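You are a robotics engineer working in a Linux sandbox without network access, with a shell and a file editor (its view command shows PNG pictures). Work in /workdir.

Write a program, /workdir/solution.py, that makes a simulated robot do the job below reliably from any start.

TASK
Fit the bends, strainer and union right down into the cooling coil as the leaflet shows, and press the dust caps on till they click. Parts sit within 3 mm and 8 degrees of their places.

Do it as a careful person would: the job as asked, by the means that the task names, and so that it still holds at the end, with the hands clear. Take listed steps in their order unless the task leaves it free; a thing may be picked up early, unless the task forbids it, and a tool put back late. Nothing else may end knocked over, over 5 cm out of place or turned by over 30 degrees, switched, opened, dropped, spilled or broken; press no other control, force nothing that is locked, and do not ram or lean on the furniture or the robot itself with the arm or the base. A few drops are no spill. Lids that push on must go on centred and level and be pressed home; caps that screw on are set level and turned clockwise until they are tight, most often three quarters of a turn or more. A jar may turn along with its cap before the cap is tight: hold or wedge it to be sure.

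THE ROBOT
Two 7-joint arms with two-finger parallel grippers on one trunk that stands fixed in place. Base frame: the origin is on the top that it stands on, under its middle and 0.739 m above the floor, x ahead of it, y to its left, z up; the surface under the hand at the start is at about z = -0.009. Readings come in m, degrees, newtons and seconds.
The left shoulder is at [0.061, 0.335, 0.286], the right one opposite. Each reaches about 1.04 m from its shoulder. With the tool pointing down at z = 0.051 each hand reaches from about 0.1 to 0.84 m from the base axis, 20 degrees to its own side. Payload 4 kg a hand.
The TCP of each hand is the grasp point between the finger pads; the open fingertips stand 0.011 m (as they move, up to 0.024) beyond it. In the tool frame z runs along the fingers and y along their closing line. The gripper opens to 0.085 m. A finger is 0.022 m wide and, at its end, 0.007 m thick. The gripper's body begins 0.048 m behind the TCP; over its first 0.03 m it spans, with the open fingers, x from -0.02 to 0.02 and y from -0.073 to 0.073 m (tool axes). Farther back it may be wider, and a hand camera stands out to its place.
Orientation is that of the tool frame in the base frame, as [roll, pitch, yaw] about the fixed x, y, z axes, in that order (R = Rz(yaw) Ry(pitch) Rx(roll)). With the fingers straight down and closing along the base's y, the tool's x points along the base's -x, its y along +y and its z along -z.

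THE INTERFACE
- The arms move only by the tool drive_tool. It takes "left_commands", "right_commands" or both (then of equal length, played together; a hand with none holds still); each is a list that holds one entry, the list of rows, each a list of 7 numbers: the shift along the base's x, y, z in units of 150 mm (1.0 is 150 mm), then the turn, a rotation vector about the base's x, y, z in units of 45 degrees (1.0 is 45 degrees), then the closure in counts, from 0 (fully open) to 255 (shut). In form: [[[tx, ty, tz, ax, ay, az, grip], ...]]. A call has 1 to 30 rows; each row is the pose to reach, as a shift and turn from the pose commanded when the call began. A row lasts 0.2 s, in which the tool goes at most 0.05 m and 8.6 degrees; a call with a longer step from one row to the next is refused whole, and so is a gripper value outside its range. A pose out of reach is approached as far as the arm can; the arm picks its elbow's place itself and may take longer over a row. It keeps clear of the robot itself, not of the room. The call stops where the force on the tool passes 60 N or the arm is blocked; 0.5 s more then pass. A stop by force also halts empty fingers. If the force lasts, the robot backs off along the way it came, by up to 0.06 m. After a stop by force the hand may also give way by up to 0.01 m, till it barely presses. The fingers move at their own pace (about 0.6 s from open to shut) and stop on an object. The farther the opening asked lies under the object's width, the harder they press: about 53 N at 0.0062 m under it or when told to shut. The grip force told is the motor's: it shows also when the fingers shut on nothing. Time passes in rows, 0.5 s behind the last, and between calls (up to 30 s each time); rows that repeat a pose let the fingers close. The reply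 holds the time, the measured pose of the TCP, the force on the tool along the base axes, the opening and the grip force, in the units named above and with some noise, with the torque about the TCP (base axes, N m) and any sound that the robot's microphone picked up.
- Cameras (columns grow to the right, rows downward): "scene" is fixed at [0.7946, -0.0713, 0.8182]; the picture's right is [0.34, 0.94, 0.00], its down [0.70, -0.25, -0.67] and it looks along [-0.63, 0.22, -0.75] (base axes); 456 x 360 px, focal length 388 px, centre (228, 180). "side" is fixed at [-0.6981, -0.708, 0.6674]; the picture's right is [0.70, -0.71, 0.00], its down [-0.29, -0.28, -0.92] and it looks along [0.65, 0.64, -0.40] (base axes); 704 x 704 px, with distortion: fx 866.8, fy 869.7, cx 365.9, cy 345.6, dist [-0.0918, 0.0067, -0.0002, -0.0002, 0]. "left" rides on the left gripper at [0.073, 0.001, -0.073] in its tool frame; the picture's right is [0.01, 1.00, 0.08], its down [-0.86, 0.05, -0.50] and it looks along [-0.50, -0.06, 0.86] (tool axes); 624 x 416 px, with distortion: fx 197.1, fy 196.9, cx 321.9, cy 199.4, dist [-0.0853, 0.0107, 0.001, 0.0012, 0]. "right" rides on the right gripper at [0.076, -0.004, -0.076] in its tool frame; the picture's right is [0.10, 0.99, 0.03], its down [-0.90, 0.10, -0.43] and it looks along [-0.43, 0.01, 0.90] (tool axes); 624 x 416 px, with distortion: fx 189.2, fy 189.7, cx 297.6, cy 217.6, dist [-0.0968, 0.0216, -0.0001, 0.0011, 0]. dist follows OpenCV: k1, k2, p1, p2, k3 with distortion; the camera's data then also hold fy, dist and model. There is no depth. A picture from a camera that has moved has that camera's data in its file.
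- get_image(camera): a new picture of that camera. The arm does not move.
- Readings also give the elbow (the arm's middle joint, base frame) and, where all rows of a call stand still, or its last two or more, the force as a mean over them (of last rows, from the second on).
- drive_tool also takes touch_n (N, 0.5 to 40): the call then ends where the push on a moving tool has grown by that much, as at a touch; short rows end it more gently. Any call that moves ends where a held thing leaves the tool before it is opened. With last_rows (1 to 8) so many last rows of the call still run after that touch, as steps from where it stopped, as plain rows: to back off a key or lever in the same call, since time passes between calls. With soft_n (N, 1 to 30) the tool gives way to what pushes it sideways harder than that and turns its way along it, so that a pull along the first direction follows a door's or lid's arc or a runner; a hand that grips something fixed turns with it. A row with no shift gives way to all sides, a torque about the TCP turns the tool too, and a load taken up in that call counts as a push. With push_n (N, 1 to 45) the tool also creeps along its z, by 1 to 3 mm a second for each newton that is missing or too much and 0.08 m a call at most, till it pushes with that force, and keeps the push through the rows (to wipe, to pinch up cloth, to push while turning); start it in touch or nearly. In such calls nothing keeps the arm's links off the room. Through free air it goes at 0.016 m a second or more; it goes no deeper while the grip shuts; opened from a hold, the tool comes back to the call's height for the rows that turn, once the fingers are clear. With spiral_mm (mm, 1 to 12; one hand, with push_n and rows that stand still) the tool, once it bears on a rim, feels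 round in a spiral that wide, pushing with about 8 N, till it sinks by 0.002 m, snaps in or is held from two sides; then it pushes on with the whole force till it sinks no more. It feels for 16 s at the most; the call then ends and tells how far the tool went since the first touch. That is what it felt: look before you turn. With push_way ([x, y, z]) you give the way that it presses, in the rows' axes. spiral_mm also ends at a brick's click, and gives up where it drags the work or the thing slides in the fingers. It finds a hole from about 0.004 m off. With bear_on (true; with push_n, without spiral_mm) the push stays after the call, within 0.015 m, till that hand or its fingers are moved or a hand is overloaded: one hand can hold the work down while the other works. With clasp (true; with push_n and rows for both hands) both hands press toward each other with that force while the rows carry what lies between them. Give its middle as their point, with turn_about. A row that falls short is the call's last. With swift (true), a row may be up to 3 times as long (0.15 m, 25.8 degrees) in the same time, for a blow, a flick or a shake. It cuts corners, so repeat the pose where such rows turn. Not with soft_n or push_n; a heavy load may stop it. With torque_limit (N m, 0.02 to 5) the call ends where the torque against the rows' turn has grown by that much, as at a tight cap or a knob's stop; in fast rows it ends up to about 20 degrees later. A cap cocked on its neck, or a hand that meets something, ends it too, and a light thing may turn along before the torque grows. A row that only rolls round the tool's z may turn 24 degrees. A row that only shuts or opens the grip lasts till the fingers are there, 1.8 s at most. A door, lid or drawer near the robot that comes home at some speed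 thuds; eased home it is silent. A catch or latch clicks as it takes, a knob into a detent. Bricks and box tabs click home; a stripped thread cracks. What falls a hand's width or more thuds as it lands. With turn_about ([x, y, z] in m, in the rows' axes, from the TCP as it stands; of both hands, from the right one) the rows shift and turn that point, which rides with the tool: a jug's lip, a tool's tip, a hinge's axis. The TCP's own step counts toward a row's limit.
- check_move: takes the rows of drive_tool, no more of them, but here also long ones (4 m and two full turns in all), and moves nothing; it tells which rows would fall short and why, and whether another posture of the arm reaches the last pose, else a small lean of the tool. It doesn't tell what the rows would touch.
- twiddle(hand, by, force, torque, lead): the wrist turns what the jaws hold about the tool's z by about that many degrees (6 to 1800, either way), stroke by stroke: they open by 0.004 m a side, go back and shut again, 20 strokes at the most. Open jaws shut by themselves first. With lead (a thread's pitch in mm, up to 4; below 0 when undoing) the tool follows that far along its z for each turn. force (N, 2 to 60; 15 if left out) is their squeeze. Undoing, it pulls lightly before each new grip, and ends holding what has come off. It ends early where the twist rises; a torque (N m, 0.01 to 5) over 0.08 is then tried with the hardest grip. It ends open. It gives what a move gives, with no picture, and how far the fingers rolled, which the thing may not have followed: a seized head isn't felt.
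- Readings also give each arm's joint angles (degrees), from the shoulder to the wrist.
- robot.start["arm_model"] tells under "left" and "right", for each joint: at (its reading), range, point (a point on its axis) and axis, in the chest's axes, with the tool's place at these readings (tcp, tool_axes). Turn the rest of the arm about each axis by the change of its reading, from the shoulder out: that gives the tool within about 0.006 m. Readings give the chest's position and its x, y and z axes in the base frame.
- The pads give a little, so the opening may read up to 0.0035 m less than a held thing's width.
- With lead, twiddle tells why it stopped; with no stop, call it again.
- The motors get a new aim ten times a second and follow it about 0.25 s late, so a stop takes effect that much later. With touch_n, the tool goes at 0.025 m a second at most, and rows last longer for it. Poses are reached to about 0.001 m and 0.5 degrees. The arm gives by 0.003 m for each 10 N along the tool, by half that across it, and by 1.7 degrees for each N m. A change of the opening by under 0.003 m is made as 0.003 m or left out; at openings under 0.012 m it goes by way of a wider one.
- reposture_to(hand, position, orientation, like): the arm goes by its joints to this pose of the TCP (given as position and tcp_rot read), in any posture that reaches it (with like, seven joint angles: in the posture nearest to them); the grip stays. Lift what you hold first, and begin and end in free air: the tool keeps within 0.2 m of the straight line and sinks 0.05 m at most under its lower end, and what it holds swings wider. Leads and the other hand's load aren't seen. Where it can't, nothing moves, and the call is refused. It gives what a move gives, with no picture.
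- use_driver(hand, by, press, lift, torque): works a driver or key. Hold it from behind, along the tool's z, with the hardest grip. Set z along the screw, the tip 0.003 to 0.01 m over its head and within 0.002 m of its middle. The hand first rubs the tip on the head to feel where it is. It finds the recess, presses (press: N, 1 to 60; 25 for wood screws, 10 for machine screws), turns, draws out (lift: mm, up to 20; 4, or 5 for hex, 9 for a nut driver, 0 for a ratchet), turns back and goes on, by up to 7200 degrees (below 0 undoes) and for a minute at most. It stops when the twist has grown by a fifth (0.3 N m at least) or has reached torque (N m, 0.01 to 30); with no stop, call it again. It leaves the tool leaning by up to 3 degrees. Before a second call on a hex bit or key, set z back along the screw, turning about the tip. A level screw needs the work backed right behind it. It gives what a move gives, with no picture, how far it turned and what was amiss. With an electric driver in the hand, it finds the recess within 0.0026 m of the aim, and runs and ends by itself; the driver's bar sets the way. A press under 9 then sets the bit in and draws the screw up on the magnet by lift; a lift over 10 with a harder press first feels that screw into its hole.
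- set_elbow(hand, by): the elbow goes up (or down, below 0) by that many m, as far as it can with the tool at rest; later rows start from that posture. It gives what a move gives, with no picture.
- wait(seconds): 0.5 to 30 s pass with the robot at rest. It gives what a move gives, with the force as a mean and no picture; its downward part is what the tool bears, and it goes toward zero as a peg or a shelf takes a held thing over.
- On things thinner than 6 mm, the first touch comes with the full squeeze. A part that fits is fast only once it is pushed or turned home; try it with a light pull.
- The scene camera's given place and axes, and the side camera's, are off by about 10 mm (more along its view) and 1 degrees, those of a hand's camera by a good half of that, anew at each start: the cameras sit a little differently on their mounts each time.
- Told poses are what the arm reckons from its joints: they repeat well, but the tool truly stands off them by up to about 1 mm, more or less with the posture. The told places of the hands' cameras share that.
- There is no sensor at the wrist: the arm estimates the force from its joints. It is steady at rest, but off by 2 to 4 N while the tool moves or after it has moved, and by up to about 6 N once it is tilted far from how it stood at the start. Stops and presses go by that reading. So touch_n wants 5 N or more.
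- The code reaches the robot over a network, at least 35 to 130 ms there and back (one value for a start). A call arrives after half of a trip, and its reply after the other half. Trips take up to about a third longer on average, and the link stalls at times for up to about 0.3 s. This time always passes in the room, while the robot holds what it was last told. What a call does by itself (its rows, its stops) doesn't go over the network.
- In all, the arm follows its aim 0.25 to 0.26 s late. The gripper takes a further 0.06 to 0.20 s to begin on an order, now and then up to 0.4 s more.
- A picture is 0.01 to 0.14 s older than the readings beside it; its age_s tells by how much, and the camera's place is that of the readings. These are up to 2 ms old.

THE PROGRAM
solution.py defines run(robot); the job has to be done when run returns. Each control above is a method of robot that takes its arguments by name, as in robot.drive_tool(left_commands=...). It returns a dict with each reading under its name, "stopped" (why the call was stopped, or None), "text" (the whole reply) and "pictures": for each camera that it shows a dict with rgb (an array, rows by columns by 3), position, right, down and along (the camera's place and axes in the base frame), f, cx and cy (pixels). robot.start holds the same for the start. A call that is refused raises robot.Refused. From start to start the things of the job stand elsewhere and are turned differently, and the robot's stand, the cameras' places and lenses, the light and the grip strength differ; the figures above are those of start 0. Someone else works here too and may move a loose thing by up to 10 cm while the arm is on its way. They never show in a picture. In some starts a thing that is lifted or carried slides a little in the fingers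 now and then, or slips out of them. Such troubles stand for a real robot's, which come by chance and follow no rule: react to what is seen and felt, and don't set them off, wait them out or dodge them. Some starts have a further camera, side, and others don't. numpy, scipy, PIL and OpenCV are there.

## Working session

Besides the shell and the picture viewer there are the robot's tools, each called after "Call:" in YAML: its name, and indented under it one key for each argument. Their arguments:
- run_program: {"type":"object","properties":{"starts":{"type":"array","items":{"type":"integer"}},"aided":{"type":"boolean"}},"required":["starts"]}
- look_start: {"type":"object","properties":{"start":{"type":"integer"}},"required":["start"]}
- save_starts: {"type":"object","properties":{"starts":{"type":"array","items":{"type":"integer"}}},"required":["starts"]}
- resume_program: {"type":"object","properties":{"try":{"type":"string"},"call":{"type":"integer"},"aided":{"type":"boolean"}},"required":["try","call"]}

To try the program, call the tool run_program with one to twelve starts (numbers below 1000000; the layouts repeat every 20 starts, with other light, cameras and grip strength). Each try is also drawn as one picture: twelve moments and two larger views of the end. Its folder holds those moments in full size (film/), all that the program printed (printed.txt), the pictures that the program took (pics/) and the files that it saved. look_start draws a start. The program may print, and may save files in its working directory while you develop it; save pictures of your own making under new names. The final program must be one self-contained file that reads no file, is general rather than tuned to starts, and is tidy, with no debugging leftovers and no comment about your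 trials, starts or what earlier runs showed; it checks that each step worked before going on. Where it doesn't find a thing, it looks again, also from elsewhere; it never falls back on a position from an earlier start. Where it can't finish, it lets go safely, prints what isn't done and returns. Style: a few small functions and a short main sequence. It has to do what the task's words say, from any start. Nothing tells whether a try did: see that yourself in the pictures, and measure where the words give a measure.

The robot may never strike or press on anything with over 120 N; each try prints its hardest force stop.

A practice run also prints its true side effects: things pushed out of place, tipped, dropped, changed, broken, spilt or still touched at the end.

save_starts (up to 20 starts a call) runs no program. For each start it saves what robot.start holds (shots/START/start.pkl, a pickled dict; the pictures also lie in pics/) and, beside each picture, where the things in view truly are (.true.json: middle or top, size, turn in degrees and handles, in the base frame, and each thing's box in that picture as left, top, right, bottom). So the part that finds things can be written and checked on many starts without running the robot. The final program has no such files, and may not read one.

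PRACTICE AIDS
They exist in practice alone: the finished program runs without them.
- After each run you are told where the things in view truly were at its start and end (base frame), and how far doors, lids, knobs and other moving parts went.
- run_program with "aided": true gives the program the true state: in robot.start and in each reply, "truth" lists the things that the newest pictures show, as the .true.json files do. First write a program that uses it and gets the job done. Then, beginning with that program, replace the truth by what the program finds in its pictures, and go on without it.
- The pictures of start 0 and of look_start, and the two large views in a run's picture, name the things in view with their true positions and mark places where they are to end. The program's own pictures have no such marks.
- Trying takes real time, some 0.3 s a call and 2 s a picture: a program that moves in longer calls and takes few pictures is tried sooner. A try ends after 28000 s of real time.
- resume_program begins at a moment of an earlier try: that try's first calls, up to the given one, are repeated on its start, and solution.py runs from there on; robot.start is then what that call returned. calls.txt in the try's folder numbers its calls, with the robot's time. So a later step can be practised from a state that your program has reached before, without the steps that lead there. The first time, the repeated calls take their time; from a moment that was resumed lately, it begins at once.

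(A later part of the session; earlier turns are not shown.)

```bash
cd /workdir && ls && wc -l src/*.py solution.py && cat s.sh c.sh build.py dev.py
```

```text
all.txt
build.py
c.sh
cal.pkl
cal2.pkl
dev.py
dev_truth.py
ed.py
exp_collect.py
exp_phys.py
exp_self.py
exp_track.py
lib0.py
lib1.py
mock.py
pics
prog.py
runs
s.sh
shots
solution.py
src
src_old1
src_old2
start0
t2.py
t3.py
t_bl.py
t_cache.py
t_cal.py
t_cap.py
t_cap2.py
t_cap3.py
t_chk.py
t_drop.py
t_ev.py
t_find.py
t_hue.py
t_lib.py
t_mark.py
t_off.py
t_ov.py
t_ov2.py
t_plan.py
t_res.py
t_res2.py
t_show.py
t_tilt.py
tf.sh
tools.py
v
    82 src/a_base.py
   276 src/b_model.py
   195 src/c_vision.py
   284 src/c_vision2.py
   167 src/d_plan.py
   148 src/e_arm.py
   313 src/f_job.py
  1526 solution.py
  2991 total
#!/bin/bash
r=$(printf %03d $1); shift
for d in $(if [ $# = 0 ]; then ls -d runs/${r}_*; else for s in "$@"; do ls -d runs/${r}_*t$s; done; fi); do echo "== $d $(grep ^END $d/out.txt)"
grep -E '^(PLAN|SETBACK|press|slide|fitting|Trace|[A-Za-z]*Error)' $d/out.txt | sed -E 's/np.float64//g; s/ pipe_up.*//; s/ +/ /g; s/^(fitting \[[^]]*\]).*/\1/; s/slide \[ ?0. 0. ([^]]*)\]/slide \1/; s/ [0-9.]+s$//; s/(\.[0-9]{3})[0-9]/\1/g' | grep -vE 'final cost [0-9]\.[0-9] lean (0|15) (0|15)|^press 0 False -?[01]\.' | uniq | tr '\n' ';' | sed 's/PLAN /\n  /g'; echo; done
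#!/bin/bash
sed -E "s/ +/ /g; s/fit\.//g; s/ q \[[^]]*\]//; s/'head pan[^]]*\]',? ?//; s/\.move//; s/\.drive//; s/ \[\]//; s/\[ /[/g" | cut -c1-${1:-170}
import sys,glob
src=''.join(open(f).read() for f in sorted(glob.glob('/workdir/src/*.py')))
open('/workdir/prog.py','w').write(src+'\ndef note(*a): pass\n')
if not sys.argv[1:]: src=''.join(l for l in src.splitlines(True) if '#DBG' not in l)
for extra in sys.argv[1:]: src+='\n\n'+open('/workdir/'+extra).read()
open('/workdir/solution.py','w').write(src)
print(len(src.splitlines()),'lines')
# ======== dev logging
import builtins, pickle, sys, time, traceback
np.set_printoptions(precision=4, suppress=True, linewidth=220)
_F = open('out.txt', 'w'); _LOG = open('log.pkl', 'wb'); _T = {'truth': None, 'time': 0}
def note(*a): builtins.print(*a, file=_F, flush=True)
def print(*a): builtins.print(*a); note('!!', *a)
def _who():
    f = sys._getframe(2); n = []
    while f and f.f_code.co_name != 'run':
        if f.f_code.co_name[0] not in '<_': n.append(f.f_code.co_name)
        f = f.f_back
    return '.'.join(n[::-1])
_read = Arm.read
def _read2(s, reply):
    _read(s, reply); _T['time'] = reply['time']; _T['n'] = _T.get('n', -2) + 1
    extra = [l for l in reply.get('text', '').split('\n') if not l.startswith(('time', 'left_', 'right_', 'chest', 'head '))]
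    note('  #%d %.1f' % (_T['n'], reply['time']), s.name[0], _who(), (s.tool[:3, 3] * 1000).round(1), 'f', s.force, 'w', s.width, 'q', s.joints.round().astype(int), extra or '')
Arm.read = _read2
def _bench_state():
    f = sys._getframe(1)
    while f:
        b = f.f_locals.get('bench')
        if isinstance(b, Bench):
            return dict(frame=b.frame.copy(), scale=b.scale, basket=b.basket, leaflet=b.leaflet, done=[STEPS.index(s) for s in b.placed], loose=[(p.kind.name, p.frame.copy()) for p in b.loose])
        f = f.f_back
_look = Arm.look
def _look2(s):
    v = _look(s); _T['n'] += 1
    _T['v'] = _T.get('v', -1) + 1
    pickle.dump(dict(picture=v.picture, offset=s.offset, call=_T['n'], mount=s.mount, balls=v.robot_balls, tool=s.tool.copy(), width=s.width, hand=s.name, who=_who(), truth=_T['truth'], time=_T['time'],
                     bench=_bench_state(), load=s.load and (s.load.kind.name, s.load.frame.copy())), _LOG); _LOG.flush()
    note('  #%d picture %d' % (_T['n'], _T['v']), _who())
    return v
Arm.look = _look2
_plan_step = plan_step
def plan_step(arms, bench, step):
    t = time.time(); p = _plan_step(arms, bench, step)
    note('PLAN', step.name, p.arm.name, 'final' if p.seats else 'staging', 'cost %.1f lean %.0f %.0f' % (p.cost, lean(p.hold.take(p.part)), lean(p.goal @ p.hold.tool)), p.part.middle(), 'tilt', round(angle(p.part.frame[:3, 2], Z)), 'w', round(p.hold.width, 4), 'c', p.hold.cost, p.hold.skew, '%.1fs' % (time.time() - t))
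    return p
_find_parts = find_parts
def find_parts(cutouts, bench):
    P = _find_parts(cutouts, bench)
    note('FOUND', len(P), 'of', len(bench.wanted()), 'in', len(cutouts), '; '.join('%s %s t%d %.2f' % (p.kind.name, (p.middle() * 1000).round().astype(int), round(angle(p.frame[:3, 2], Z)), p.share) for p in P))
    return P
_Setback = Setback
class Setback(_Setback):
    def __init__(s, *a): super().__init__(*a); note('SETBACK', *a, _who())
class _Robot:
    def __init__(s, r): s._r = r
    def __getattr__(s, n): return getattr(s._r, n)
    def get_image(s, **k):
        o = s._r.get_image(**k); _T['truth'] = o.get('truth'); return o
_run = run
def run(robot):
    _T['start'] = robot.start.get('truth'); _T['robot'] = robot; t = time.time(); pickle.dump(dict(start=_T['start']), _LOG)
    try: _run(_Robot(robot))
    except BaseException: note(traceback.format_exc()); builtins.print(traceback.format_exc()[-400:])
    finally:
        import resource; note('END real %.0f s, cpu %.0f s, %d MB' % (time.time() - t, time.process_time(), resource.getrusage(resource.RUSAGE_SELF).ru_maxrss // 1024))
```

```bash
cd /workdir && cat src/a_base.py src/b_model.py src/f_job.py
```

```text
"""Pipe up the cooling coil as its leaflet shows: seven bends, union, strainer, two dust caps."""
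from contextlib import suppress
from copy import copy
from dataclasses import dataclass, field
from itertools import product

import cv2
import numpy as np
from scipy import ndimage
from scipy.optimize import least_squares, milp
from scipy.sparse.csgraph import connected_components
from scipy.spatial import cKDTree
from scipy.spatial.distance import cdist
from scipy.spatial.transform import Rotation

MM = 0.001
X, Y, Z = np.eye(3)


class Setback(Exception):
    """A step did not work out."""


# ---------------------------------------------------------------- poses (4 x 4 matrices)

def rot(axes, degrees):
    return Rotation.from_euler(axes, degrees, degrees=True).as_matrix()


def turned(vector):
    return Rotation.from_rotvec(vector, degrees=True).as_matrix()


def turn_of(matrix):
    return Rotation.from_matrix(matrix[:3, :3]).as_rotvec(degrees=True)


def pose(place=(0, 0, 0), axes=np.eye(3)):
    out = np.eye(4)
    out[:3, :3], out[:3, 3] = axes, place
    return out


def inverse(frame):
    return pose(-frame[:3, :3].T @ frame[:3, 3], frame[:3, :3].T)


def carry(frame, points):
    return np.asarray(points) @ frame[:3, :3].T + frame[:3, 3]


def shifted(frame, by):
    return pose(frame[:3, 3] + by, frame[:3, :3])


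def length(vector):
    return np.linalg.norm(vector, axis=-1)


def unit(vector):
    return vector / (length(vector)[..., None] + 1e-12)


def angle(a, b):
    return np.degrees(np.arccos(np.clip(unit(a) @ unit(b), -1, 1)))


def wrap(degrees):
    return (degrees + 180) % 360 - 180


def grid(*axes):
    return np.stack(np.meshgrid(*axes, indexing="ij"), -1)


def line(start, goal, step=0.04):
    """Poses on the straight way from one pose to another."""
    shift, turn = goal[:3, 3] - start[:3, 3], turn_of(goal @ inverse(start))
    count = int(max(length(shift) / step, length(turn) / 8)) + 1
    return [pose(start[:3, 3] + shift * share, turned(turn * share) @ start[:3, :3])
            for share in np.arange(1, count + 1) / count]


# ---------------------------------------------------------------- the work
# Sizes are nominal; the true scale is measured. The bench frame lies on the board under the
# coil's middle, x away from the coil's front. A part's frame lies at its lower end.

PITCH, RIM, SOCKET_DEPTH, CAP_DEPTH = 31.75 * MM, 100 * MM, 9.5 * MM, 9.5 * MM
SOCKETS = np.array([[(row - 0.5) * PITCH * np.sqrt(0.75), (3.75 - k - row / 2) * PITCH, RIM]
                    for row in (0, 1) for k in range(8)])
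NEAR, FAR = SOCKETS[:8], SOCKETS[8:]
CIRCLE = np.array([rot("z", a) @ X for a in range(0, 360, 15)])
BLOCKS = [("table", (-900, -1200, -60), (900, 1200, -12)),      # surface, two corners (mm)
          ("board", (-112, -337, -12), (172, 337, 0)),
          ("wood", (-115, -340, -12), (175, 340, -0.3)),        # the board's edge
          ("wood", (-80, 180, 0), (110, 325, 14)),              # the bends' rack
          ("wood", (-6, -318, 0), (46, -182, 14)),              # the fittings' holder
          ("steel", (-50, -143, 0), (50, 143, 28)),
          ("steel", (-31, -143, 0), (31, 143, 89)),
          ("other", (-51, -44, 20), (0, 44, 68))]               # the coil's label
METAL, RED, BLUE, YELLOW, GLINT = range(5)                      # tints: weights of log R, G, B
TINTS = np.float32([(1.6, -1.6, 0), (1, -1.6, 0.6), (-1, 0, 1), (0, 1.2, -1.2), (0, 0, 1.6)])
DOWN = rot("y", 180)
LEANS = sorted(range(-135, 136, 15), key=abs)


@dataclass
class Grip:
    """Where the pads may take a part: their middle, gap and overlap (mm), the tool's axes, and
    how far they may lean and shift from there."""
    centre: tuple
    width: float
    overlap: float
    axes: np.ndarray = field(default_factory=lambda: DOWN)
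    cost: float = 0
    leans: list = field(default_factory=lambda: LEANS)
    play: float = 7.5
    skew: float = 0         # the pads turn the part by this much as they shut


@dataclass(eq=False)
class Kind:
    name: str
    rings: np.ndarray       # its skin, as rings of points along its middle line
    grips: list
    hue: float = 35         # degrees from the metal tint toward the yellow one
    tint: int = METAL
    symmetry: int = 15      # it looks the same after this turn about its z

    @property
    def height(self):
        return self.rings[..., 2].max()

    def twins(self):
        return [pose(axes=rot("z", a)) for a in range(0, 360, self.symmetry)]


def lathed(*profile):
    return np.array([CIRCLE * width / 2 + Z * height for height, width in profile]) * MM


def arched():
    leg = lathed((0, 10), (3, 12.4), (9, 12.7), (14.5, 12.7)) + Y * PITCH / 2
    arch = [(CIRCLE * 6.35 * MM + Y * PITCH / 2) @ rot("x", a).T + Z * 17.5 * MM
            for a in range(0, 181, 18)]
    return np.concatenate([leg, arch, leg[::-1] * (1, -1, 1)])


def end_to_end(height):
    return Grip((0, 0, height / 2), height, 4.5, rot("x", 90) @ DOWN, 10, [0, 180])


BEND = Kind("bend", arched(), symmetry=180, grips=[
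    Grip((0, 0, 33.4), 12.7, 9, rot("z", 90) @ DOWN),
    *(Grip((0, 14 * side, 25), 12.7, 6, rot("z", 90) @ DOWN, 8) for side in (1, -1)),
    *(Grip((0, 0, 33.4), 12.7, 9, rot("z", 90) @ DOWN, 10, skew=skew) for skew in (35, -35)),
    Grip((0, 0, 17), 44.4, 6, cost=6), Grip((0, 0, 19.5), 44.4, 6, cost=8),
    *(Grip((0, 8 * side, 19.9), 39.8, 4.5, rot("zy", (90 * roll, 90)), 10)
      for side, roll in product((1, -1), repeat=2)),
    *(Grip((0, 15.9, 7), 12.7, 4.5, rot("z", turn) @ DOWN, 9, LEANS[9:], 0)
      for turn in np.add.outer((0, 180), (0, 20, -20)).flat)])
STRAINER = Kind("strainer", lathed((0, 10), (3, 12.4), (15, 12.4), (20, 19), (31, 19), (42, 19),
                                   (48, 9.5), (60, 9.5)),
                [Grip((0, 0, 36), 19, 7), Grip((0, 0, 23), 19, 7, cost=6), end_to_end(60)])
UNION = Kind("union", lathed((0, 10), (3, 12.4), (15, 12.4), (23, 12.4), (23.1, 22.5), (30, 22.5),
                             (38, 22.5), (38.1, 16), (47, 16), (51, 10)),
             [Grip((0, 0, 32), 20.5, 6), Grip((0, 0, 9), 12.4, 6, DOWN, 8, LEANS[11:], 0),
              end_to_end(51)], 64)
RED_CAP = Kind("red cap", lathed((0, 16.3), (7, 16.3), (14.5, 16.3), (16, 14)),
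               [Grip((0, 0, 9), 16.3, 6), end_to_end(16)], -4, RED)
BLUE_CAP = Kind("blue cap", lathed((0, 22.8), (7, 22.8), (14.5, 22.8), (16, 20.5)),
                [Grip((0, 0, 9), 22.8, 6), end_to_end(16)], -145, BLUE)


@dataclass(eq=False)
class Step:
    """One part of the leaflet and its seat in the bench frame."""
    name: str
    kind: Kind
    seat: np.ndarray
    fitting: "Step" = None      # what a cap goes on


def bend_step(name, a, b):
    across = unit(a - b)
    return Step(name, BEND, pose((a + b) / 2 - Z * SOCKET_DEPTH,
                                 np.column_stack([np.cross(across, Z), across, Z])))


def cap_step(cap, fitting):
    return Step(cap.name, cap, shifted(fitting.seat, Z * (fitting.kind.height - CAP_DEPTH)), fitting)


OUTLET = Step("union", UNION, pose(FAR[0] - Z * SOCKET_DEPTH))
INLET = Step("strainer", STRAINER, pose(NEAR[0] - Z * SOCKET_DEPTH))
STEPS = [*(bend_step(f"back bend {k // 2 + 1}", FAR[k], FAR[k + 1]) for k in (1, 3, 5)),
         bend_step("cross bend", NEAR[7], FAR[7]),
         *(bend_step(f"front bend {k // 2 + 1}", NEAR[k], NEAR[k + 1]) for k in (1, 3, 5)),
         OUTLET, INLET, cap_step(RED_CAP, INLET), cap_step(BLUE_CAP, OUTLET)]


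@dataclass(eq=False)
class Part:
    kind: Kind
    frame: np.ndarray
    scale: float
    area: float = 0         # how much of it the pictures bear out, in mm2 and as a share
    share: float = 0

    def at(self, frame):
        return Part(self.kind, frame, self.scale)

    def moved(self, shift, turn=np.eye(3)):
        """The part shifted, and turned about its middle."""
        return self.at(pose(self.middle() + shift, turn) @ shifted(self.frame, -self.middle()))

    def skin(self):
        return carry(self.frame, self.kind.rings * self.scale)

    def middle(self):
        return carry(self.frame, Z * self.kind.height * self.scale / 2)

    def sunk(self, blocks):
        """Which of its rings are down in the holes of a rack."""
        return np.any([box_gap(frame, corners, self.skin().mean(1)) < 0
                       for surface, frame, corners in blocks if surface == "wood"], 0)

    def needs_close_look(self):
        return self.kind.tint != METAL or self.share < 0.3 or angle(self.frame[:3, 2], Z) > 1

    def balls(self):
        skin = self.skin()
        return np.c_[skin.mean(1), length(skin[:, 0] - skin.mean(1))]


@dataclass
class Bench:
    """What is known of the work: the board with its coil, the parts and the things around."""
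    frame: np.ndarray
    scale: float
    basket: tuple = (0.345, 0.08)       # y and z of its near rim
    leaflet: tuple = (0.18, 0, 0)       # x, y and turn of its lower edge
    loose: list = field(default_factory=list)
    placed: list = field(default_factory=list)      # the steps whose part is in its place
    clicked: list = field(default_factory=list)     # the steps whose cap is pressed home

    def point(self, nominal):
        return carry(self.frame, np.asarray(nominal) * self.scale)

    def seated(self, step):
        frame = pose(self.point(step.seat[:3, 3]), self.frame[:3, :3] @ step.seat[:3, :3])
        return Part(step.kind, frame, self.scale)

    def fitted(self, but=None):
        return [self.seated(step) for step in self.placed if step is not but]

    def others(self, part):
        return [other for other in self.loose if other is not part] + self.fitted()

    def wanted(self):
        return [step.kind for step in STEPS if step not in self.placed]

    def to_do(self):
        return [step for step in STEPS if step not in (self.clicked if step.fitting else self.placed)]

    def cups(self):
        return np.c_[self.point(SOCKETS - Z * 7 * MM), np.full(len(SOCKETS), 9 * MM * self.scale)]

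    def sheet(self, x, y, turn):
        """The frame of the leaflet's face: z runs up the sheet."""
        return self.frame @ pose((x, y, -0.012 * self.scale), rot("yz", (30, turn)))

    def blocks(self):
        """All that stands on the table, as boxes: surface, frame and two corners."""
        wall, rim = self.basket
        work = [(surface, self.frame, np.array(corners) * MM * self.scale)
                for surface, *corners in BLOCKS]
        plates = [("other", pose(SHOULDER * (1, side, 0)), np.array([(-0.05, -0.05, -0.02), (0.05, 0.05, 0)]))
                  for side in (1, -1)]
        return work + plates + [
            ("other", self.frame, np.array([(-0.125, wall, -0.02), (0.21, wall + 0.25, rim)])),
            ("other", self.frame, np.array([(-0.11, wall + 0.03, 0), (0.2, wall + 0.24, 0.14)])),
            ("other", self.sheet(*self.leaflet), np.array([(0, -0.21, 0), (0.1, 0.21, 0.305)]))]


def box_gap(frame, corners, points):
    """Signed distance of points from a box."""
    out = abs(carry(inverse(frame), points) - corners.mean(0)) - (corners[1] - corners[0]) / 2
    return length(np.maximum(out, 0)) + np.minimum(out.max(-1), 0)


# ---------------------------------------------------------------- the robot's shape

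SHOULDER, UPPER_ARM, FOREARM, HAND = np.array([0.06, 0.33, 0.2857]), 0.4208, 0.3143, 0.3094
WIDE_OPEN = 0.0852


def posture(side, tool):
    """Elbow-up joint angles for a tool pose (side: 1 left, -1 right); None if out of reach."""
    x, y, z = tool[:3, 3] - HAND * tool[:3, 2] - SHOULDER * (1, side, 1)
    out, heading = np.hypot(x, y), np.degrees(np.arctan2(y, x))
    cosine = (out ** 2 + z ** 2 - UPPER_ARM ** 2 - FOREARM ** 2) / (2 * UPPER_ARM * FOREARM)
    if out < 0.1 or not -0.78 < cosine < 0.975:
        return None
    elbow = np.arccos(cosine)
    lift = np.arctan2(out, z) - np.arctan2(FOREARM * np.sin(elbow), UPPER_ARM + FOREARM * cosine)
    lift, elbow = np.degrees([lift, elbow])
    wrist = rot("yz", (lift + elbow, heading)).T @ tool[:3, :3]
    twist, bend, roll = np.degrees([np.arctan2(wrist[1, 2], wrist[0, 2]),
                                    np.arccos(min(wrist[2, 2], 1)),
                                    np.arctan2(wrist[2, 1], -wrist[2, 0])])
    roll = wrap(roll - 180)
    if abs(twist) > 150 or not 8 < bend < 112 or abs(roll) > 163 or abs(heading) > 150:
        return None
    return np.array([-side * heading, lift, 0, elbow, side * twist, bend, side * roll])


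def skeleton(side, joints):
    """Shoulder, elbow, wrist and tool pose at these joint angles."""
    q = joints * (-side, 1, side, 1, side, 1, side)
    upper = rot("ZY", q[:2])
    fore = upper @ rot("ZY", q[2:4])
    axes = fore @ rot("ZYZ", q[4:] + (0, 0, 180))
    places = np.cumsum([SHOULDER * (1, side, 1), upper[:, 2] * UPPER_ARM, fore[:, 2] * FOREARM,
                        axes[:, 2] * HAND], axis=0)
    return *places[:3], pose(places[3], axes)


def rod(a, b, radius, count=8):
    return np.c_[np.linspace(a, b, count), np.full(count, radius)]


def fingertip(width):
    """How far the fingertips stand beyond the TCP."""
    return -0.0325 + np.sqrt(0.05715 ** 2 - (width / 2 - 0.0049) ** 2)


def hand_balls(width):
    """The hand as balls (x, y, z, radius) in the tool frame."""
    y, z = width / 2 / MM, fingertip(width) / MM
    half = [*((x, y + 3.5, z - back, 3.5) for x in (-7.5, 0, 7.5) for back in (3.5, 10, 17, 24, 31)),
            *((x, y + out, z, 0) for x in (-11, 11) for out in (0, 7)),
            *((x, *ball) for x in (-6, 6) for ball in [
                (y + 7, z - 22, 6), (y + 9, z - 33, 8), (y + 8, z - 54, 16), (y + 20, z - 52, 15),
                (40 + 0.4 * y, -45, 18), (45 + 0.25 * y, -70, 18), (20, -62, 18)]),
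            (60, 25, -150, 27)]
    body = [(-40, 0, -95, 20), *((0, 0, -back, 47) for back in range(118, 320, 38))]
    return np.vstack([half, np.multiply(half, (1, -1, 1, 1)), body]) * MM


def balls_at(frame, balls):
    return np.c_[carry(frame, balls[:, :3]), balls[:, 3]]


STAND = np.vstack([rod((0, 0, 0.02), (0, 0, 0.08), 0.06, 2), rod((-0.05, 0, 0.11), (0.05, 0, 0.11), 0.045, 3),
                   rod((0, 0, 0.1), (-0.1, 0, 0.6), 0.025, 16),
                   *(rod(SHOULDER * (1, side, 0), SHOULDER * (1, side, 1), 0.054, 12)
                     for side in (1, -1))])


# ---------------------------------------------------------------- getting to know the bench

def find_bench(arm):
    arm.other.park()
    for x, y, z, heading in ((0.33, 0.02, 0.3, 0), (0.36, -0.08, 0.32, -20), (0.3, 0.12, 0.34, 0),
                             (0.3, 0.02, 0.32, -160)):
        with suppress(Setback):
            arm.swing(pose((x, y, z), rot("z", heading) @ DOWN))
            if bench := spot_coil(arm.look()):
                return bench
    raise Setback("the coil is not to be seen")


def touch_rim(arm, bench):
    """The height of the sockets' rims, felt with the shut fingers."""
    arm.set_fingers(0)
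    for socket, heading in product(FAR[[3, 5, 1]], (90, 0, 180)):
        axes = bench.frame[:3, :3] @ rot("z", heading * arm.side) @ DOWN
        tool = pose(bench.point(socket) + Z * fingertip(0), axes)
        with suppress(Setback):
            arm.travel(bench, shifted(tool, Z * 0.035))
            arm.feel(shifted(tool, -Z * 0.025), 6, 1.5 * MM)
            height, touched = arm.tool[2, 3] - fingertip(0), arm.stopped
            arm.move(hover(tool))
            if touched:
                return height
    raise Setback("the coil is not where it was seen")


def calibrate(arm, bench):
    """Learn how the hand's camera truly sits, and where the coil stands, by sight and touch."""
    slack, views = [20, 20, 0, 4, 6, 15, 15, 15, 1, 1, 1], []
    for turn in (0, 35, -35):
        views += arm.look_round(bench, [
            (bench.point((0, y, RIM)), (heading + turn) * arm.side, height) for y, heading, height in (
                (-0.06, 5, 0.07), (0.06, 15, 0.16), (0, 90, 0.1), (0.05, 170, 0.07), (-0.05, 180, 0.16))])
        if len(views) >= 4 and fit_coil(views, bench, slack, (24, 6, 0)):
            higher = touch_rim(arm, bench) - bench.point(Z * RIM)[2]
            bench.frame = shifted(bench.frame, Z * higher)
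            arm.mount[:3] += views[0].told[2, :3] * higher / MM
            fit_coil(views, bench, slack, (6, 0))
            return views
    raise Setback(f"the {arm.name} camera does not show the coil clearly")


def view_from_above(arm, bench, x, y, headings=range(0, 360, 60)):
    return arm.look_round(bench, [(bench.point((x, y, 0)), heading, 0.24) for heading in headings])


def view_closely(arm, bench, point, headings=range(45, 360, 90)):
    views = arm.look_round(bench, [(point, heading, 0.07, 0.85) for heading in headings])
    return [Cutout(view, bench) for view in views]


def examine(arm, bench, part):
    """Take a close look at how a part lies; tells whether it is there at all."""
    cutouts = view_closely(arm, bench, part.middle())
    if len(cutouts) < 3:
        cutouts += view_closely(arm.other, bench, part.middle())
    cutouts = [cutout.without(bench.others(part)) for cutout in cutouts]
    if len(cutouts) < 2:
        return True
    guesses, is_cap = [part], part.kind.tint != METAL
    if is_cap:
        guesses += [part.moved(0, rot("yz", attitude) @ part.frame[:3, :3].T)
                    for attitude in ((0, 0), (90, 0), (90, 45), (90, 90), (90, 135))]
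    fits = [locate(cutouts, bench, guess) for guess in guesses]
    seen = max(fits, key=lambda fit: fit.area * (1.08 if abs(fit.frame[2, 2]) > 0.999 else 1))
    note('examine', part.kind.name, len(cutouts), ((seen.middle() - part.middle()) / MM).round(1), [(round(angle(p.frame[:3, 2], Z)), round(p.area)) for p in fits], round(seen.share, 2)) #DBG
    if seen.share > FAINT:
        part.frame = (right_way_round([cutout.view for cutout in cutouts], seen) if is_cap else seen).frame
    return seen.share > FAINT


def take_stock(arms, bench, views):
    """Find the loose parts in these views, and farther afield where some are missing."""
    cutouts = [Cutout(view, bench) for view in views]
    for farther in ([], [(0.12, 0.05), (-0.13, 0.12), (-0.08, 0.46), (0.14, 0.42)]):
        for arm, (x, y) in product(arms, farther):
            views = view_from_above(arm, bench, x, y * arm.side, range(30, 360, 90))
            cutouts += [Cutout(view, bench) for view in views]
        bench.loose = find_parts(cutouts, bench)
        bench.loose = [part for part in sorted(bench.loose, key=lambda part: -part.middle()[1])
                       if not part.needs_close_look()
                       or examine(arms[int(part.middle()[1] > bench.frame[1, 3])], bench, part)]
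        if len(bench.loose) == len(bench.wanted()):
            break


def get_to_know(arms):
    right, left = arms
    bench = find_bench(right)
    views = calibrate(right, bench) + view_from_above(right, bench, 0, -0.25)
    seen_from_left = copy(bench)
    left_views = calibrate(left, seen_from_left)
    left.offset = bench.point(Z * RIM) - seen_from_left.point(Z * RIM)
    for view in left_views:
        view.told = shifted(view.told, left.offset)
    views += left_views + view_from_above(left, bench, 0, 0.25)
    find_neighbours(views, bench)
    take_stock(arms, bench, views)
    return bench


def check_coil(arms, bench):
    """Look the coil over and reopen each step whose part is not in its place."""
    arm = min(arms, key=lambda arm: arm.parked)
    cutouts = view_closely(arm, bench, bench.point(Z * (RIM + 0.04)), range(0, 360, 60))
    follow_coil(cutouts, bench)
    bench.placed = [step for step in bench.placed if not absent(cutouts, bench.seated(step), bench.fitted(step))]
    bench.clicked = [step for step in bench.clicked if step in bench.placed]
    return [cutout.view for cutout in cutouts]


def follow_coil(cutouts, bench):
    """The board may creep a little while it is worked on."""
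    if cutouts:
        covers = [part.balls() for part in bench.fitted()]
        fit_coil([cutout.view for cutout in cutouts], bench, [2, 2, 0, 0.3] + [0] * 7, (8, 0), covers)


def follow_fitting(arm, bench, step):
    """Take the coil's place from the fitting that is about to be capped."""
    fitting = bench.seated(step)
    cutouts = [cutout.without(bench.fitted(step)) for cutout in view_closely(arm, bench, fitting.middle())]
    seen = fit_part(cutouts, fitting, (2, 2, 0, 0, 0, 0))
    note('fitting', ((seen.middle() - fitting.middle()) / MM).round(1), support(cutouts, seen)) #DBG
    if support(cutouts, seen)[1] < FAINT:
        raise Setback(f"the {step.name} is not in its place")
    bench.frame = shifted(bench.frame, seen.middle() - fitting.middle())


# ---------------------------------------------------------------- moving the parts

def pick(plan, bench):
    arm, part, take = plan.arm, plan.part, plan.hold.take(plan.part)
    arm.set_fingers(plan.opening)
    arm.travel(bench, hover(take))
    if absent([Cutout(arm.look(), bench)], part, bench.others(part)):
        raise Setback(f"the {part.kind.name} has been moved")
    arm.settle()
    if arm.feel(take, 10, 5 * MM) > 3 * MM:
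        raise Setback(f"the fingers met something beside the {part.kind.name}")
    miss = (inverse(take) @ arm.tool)[:3, 3] * (1, 0, 1)
    arm.set_fingers(0)
    if abs(arm.width + MM - plan.hold.width) > 3.5 * MM:
        raise Setback(f"the fingers missed the {part.kind.name}")
    if arm.feel(shifted(arm.aim, Z * 0.025), 12, 5 * MM) > 5 * MM:
        arm.feel(take, 6, 2 * MM)
        raise Setback(f"the {part.kind.name} does not come free")
    bench.loose.remove(part)
    arm.load = part.at(inverse(plan.hold.tool @ pose(miss)))


def let_go(arm):
    arm.load = None
    arm.set_fingers(arm.width + 7 * MM)
    arm.move(hover(arm.aim), step=0.02)


def set_down(arm, bench, goal):
    put, part = goal @ inverse(arm.load.frame), arm.load.at(goal)
    arm.travel(bench, shifted(put, Z * 0.025))
    arm.feel(put, 5, MM)
    bench.loose.append(part)
    let_go(arm)


def press(arm, put, least, most):
    """Push down to a seat till it clicks or bears the least force (the most, where it sticks a
    little short). Tells whether it clicked, and how far it is short."""
    rest = arm.force
    arm.feel(put, 6, 1.5 * MM)
    clicked, entry, entry_aim = arm.heard_click(), arm.tool, arm.aim
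    for _ in range(25):
        short, push = arm.tool[2, 3] - put[2, 3], arm.force - rest
        enough = 11 if short > 5.5 * MM else most if short > 2 * MM else least
        if clicked or push[2] > enough or short < -5 * MM:
            break
        aside = (0.6 * (entry - arm.tool)[:3, 3] + push * 0.05 * MM) * (1, 1, 0)
        arm.drive([shifted(arm.aim, aside - Z * 2.5 * MM)] * 2)
        clicked = arm.heard_click()
    if clicked:
        arm.drive([shifted(arm.aim, -Z * 2 * MM)] * 2)
    arm.drive(line(arm.aim, shifted(entry_aim, Z * (arm.tool - entry)[2, 3]), 0.01))
    return clicked, short


def insert(plan, bench, step):
    arm, above = plan.arm, Z * (SOCKET_DEPTH + STAND_OFF)
    put = plan.goal @ inverse(arm.load.frame)
    arm.travel(bench, shifted(put, above))
    if step.fitting:
        held = arm.load.at(arm.tool @ arm.load.frame)
        seen = fit_part([Cutout(arm.look(), bench)], held, (0, 0, 5, 0, 0, 0), (10, 5, 3))
        note('slide', ((held.middle() - seen.middle()) / MM).round(1)) #DBG
        put = shifted(put, np.clip(held.middle() - seen.middle() - MM, 0, 8 * MM))
    for aside in (0, 1.7, -1.7, 3.4, -3.4, 0, 5, -5):
        aim = shifted(put, unit(np.cross(put[:3, 1], Z)) * aside * MM)
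        arm.move(shifted(aim, above))
        arm.settle()
        clicked, short = press(arm, aim, *((5, 8) if step.fitting else (8, 25)))
        note('press', aside, clicked, round(short / MM, 1)) #DBG
        if clicked or -5 * MM < short < 5.5 * MM:
            bench.placed.append(step)
            bench.clicked += [step] * clicked
            let_go(arm)
            return
        put = shifted(put, Z * np.clip(short - SOCKET_DEPTH, 0, 5 * MM))    # it slid in the fingers
        arm.move(shifted(aim, above), step=0.01)
    raise Setback(f"the {step.kind.name} does not go home")


def confirm(arm, bench, step):
    part = bench.seated(step)
    cutouts = view_closely(arm, bench, part.middle(), (60, 180, 300))
    follow_coil(cutouts, bench)
    if absent(cutouts, part, bench.fitted(step)):
        raise Setback(f"the {step.kind.name} did not stay in its place")


def press_cap(arms, bench, step):
    """Press on a cap's top with the shut fingers till it clicks."""
    top = carry(bench.seated(step).frame, Z * step.kind.height * bench.scale)
    tools = [pose(top + Z * fingertip(0), rot("z", heading) @ DOWN) for heading in range(0, 360, 30)]
    room, tool = min(product([Room(arm, bench) for arm in arms], tools), key=lambda way: (
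        way[0].cost(shifted(way[1], Z * 0.015), (0, 0)) + 5 * way[0].arm.parked))
    arm = room.arm
    arm.set_fingers(0)
    arm.travel(bench, shifted(tool, Z * 0.02))
    arm.settle()
    clicked, short = press(arm, tool, 50, 50)
    note('press top', clicked, round(short / MM, 1)) #DBG
    arm.move(hover(tool), step=0.01)
    if not (clicked or abs(short) < 2.5 * MM):
        raise Setback(f"the {step.name} does not click")
    bench.clicked.append(step)


def bring(arms, bench, step):
    """Put the part for a step in its place, or set it out so that this can be done."""
    plan = plan_step(arms, bench, step)
    if plan.part.needs_close_look():
        if step.fitting and plan.seats:
            follow_fitting(plan.arm, bench, step.fitting)
        if not examine(plan.arm, bench, plan.part):
            raise Setback(f"the {step.kind.name} has been moved")
        plan = plan_step(arms, bench, step)
    try:
        pick(plan, bench)
        if plan.seats:
            insert(plan, bench, step)
        else:
            set_down(plan.arm, bench, plan.goal)
    except Setback:
        back_out(plan, bench)
        raise
    if plan.seats:
        confirm(plan.arm, bench, step)


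def back_out(plan, bench):
    """Put back what the hand holds, as gently as can be, and draw the hand away."""
    arm = plan.arm
    arm.failed.append(plan.hold.take(plan.part))
    with suppress(Setback):
        if arm.load:
            set_down(arm, bench, plan.part.frame)
            return
    with suppress(Setback):
        if arm.load:
            arm.feel(shifted(arm.aim, -Z * arm.aim[2, 3]), 6, 4 * MM)
        let_go(arm)


# ---------------------------------------------------------------- the job

def pipe_up(arms, bench):
    setbacks = 0
    for _ in range(40):
        if not bench.to_do() or setbacks > 10:
            break
        step = bench.to_do()[0]
        try:
            (press_cap if step in bench.placed else bring)(arms, bench, step)
            if not bench.to_do():
                check_coil(arms, bench)
        except Setback as setback:
            print(f"{step.name}: {setback}; looking again")
            setbacks += 1
            views = check_coil(arms, bench)
            views += [view for arm in arms for view in view_from_above(arm, bench, 0, 0.25 * arm.side)]
            take_stock(arms, bench, views)


def run(robot):
    arms = right, left = Arm(robot, "right"), Arm(robot, "left")
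    right.other, left.other = left, right
    to_do = STEPS
    try:
        bench = get_to_know(arms)
        try:
            pipe_up(arms, bench)
        finally:
            to_do = bench.to_do()
    except Setback as setback:
        print(setback)
    for arm in arms:
        with suppress(Setback):
            arm.park()
    print("Not done: " + ", ".join(step.name for step in to_do) if to_do else "All parts are fitted.")
```

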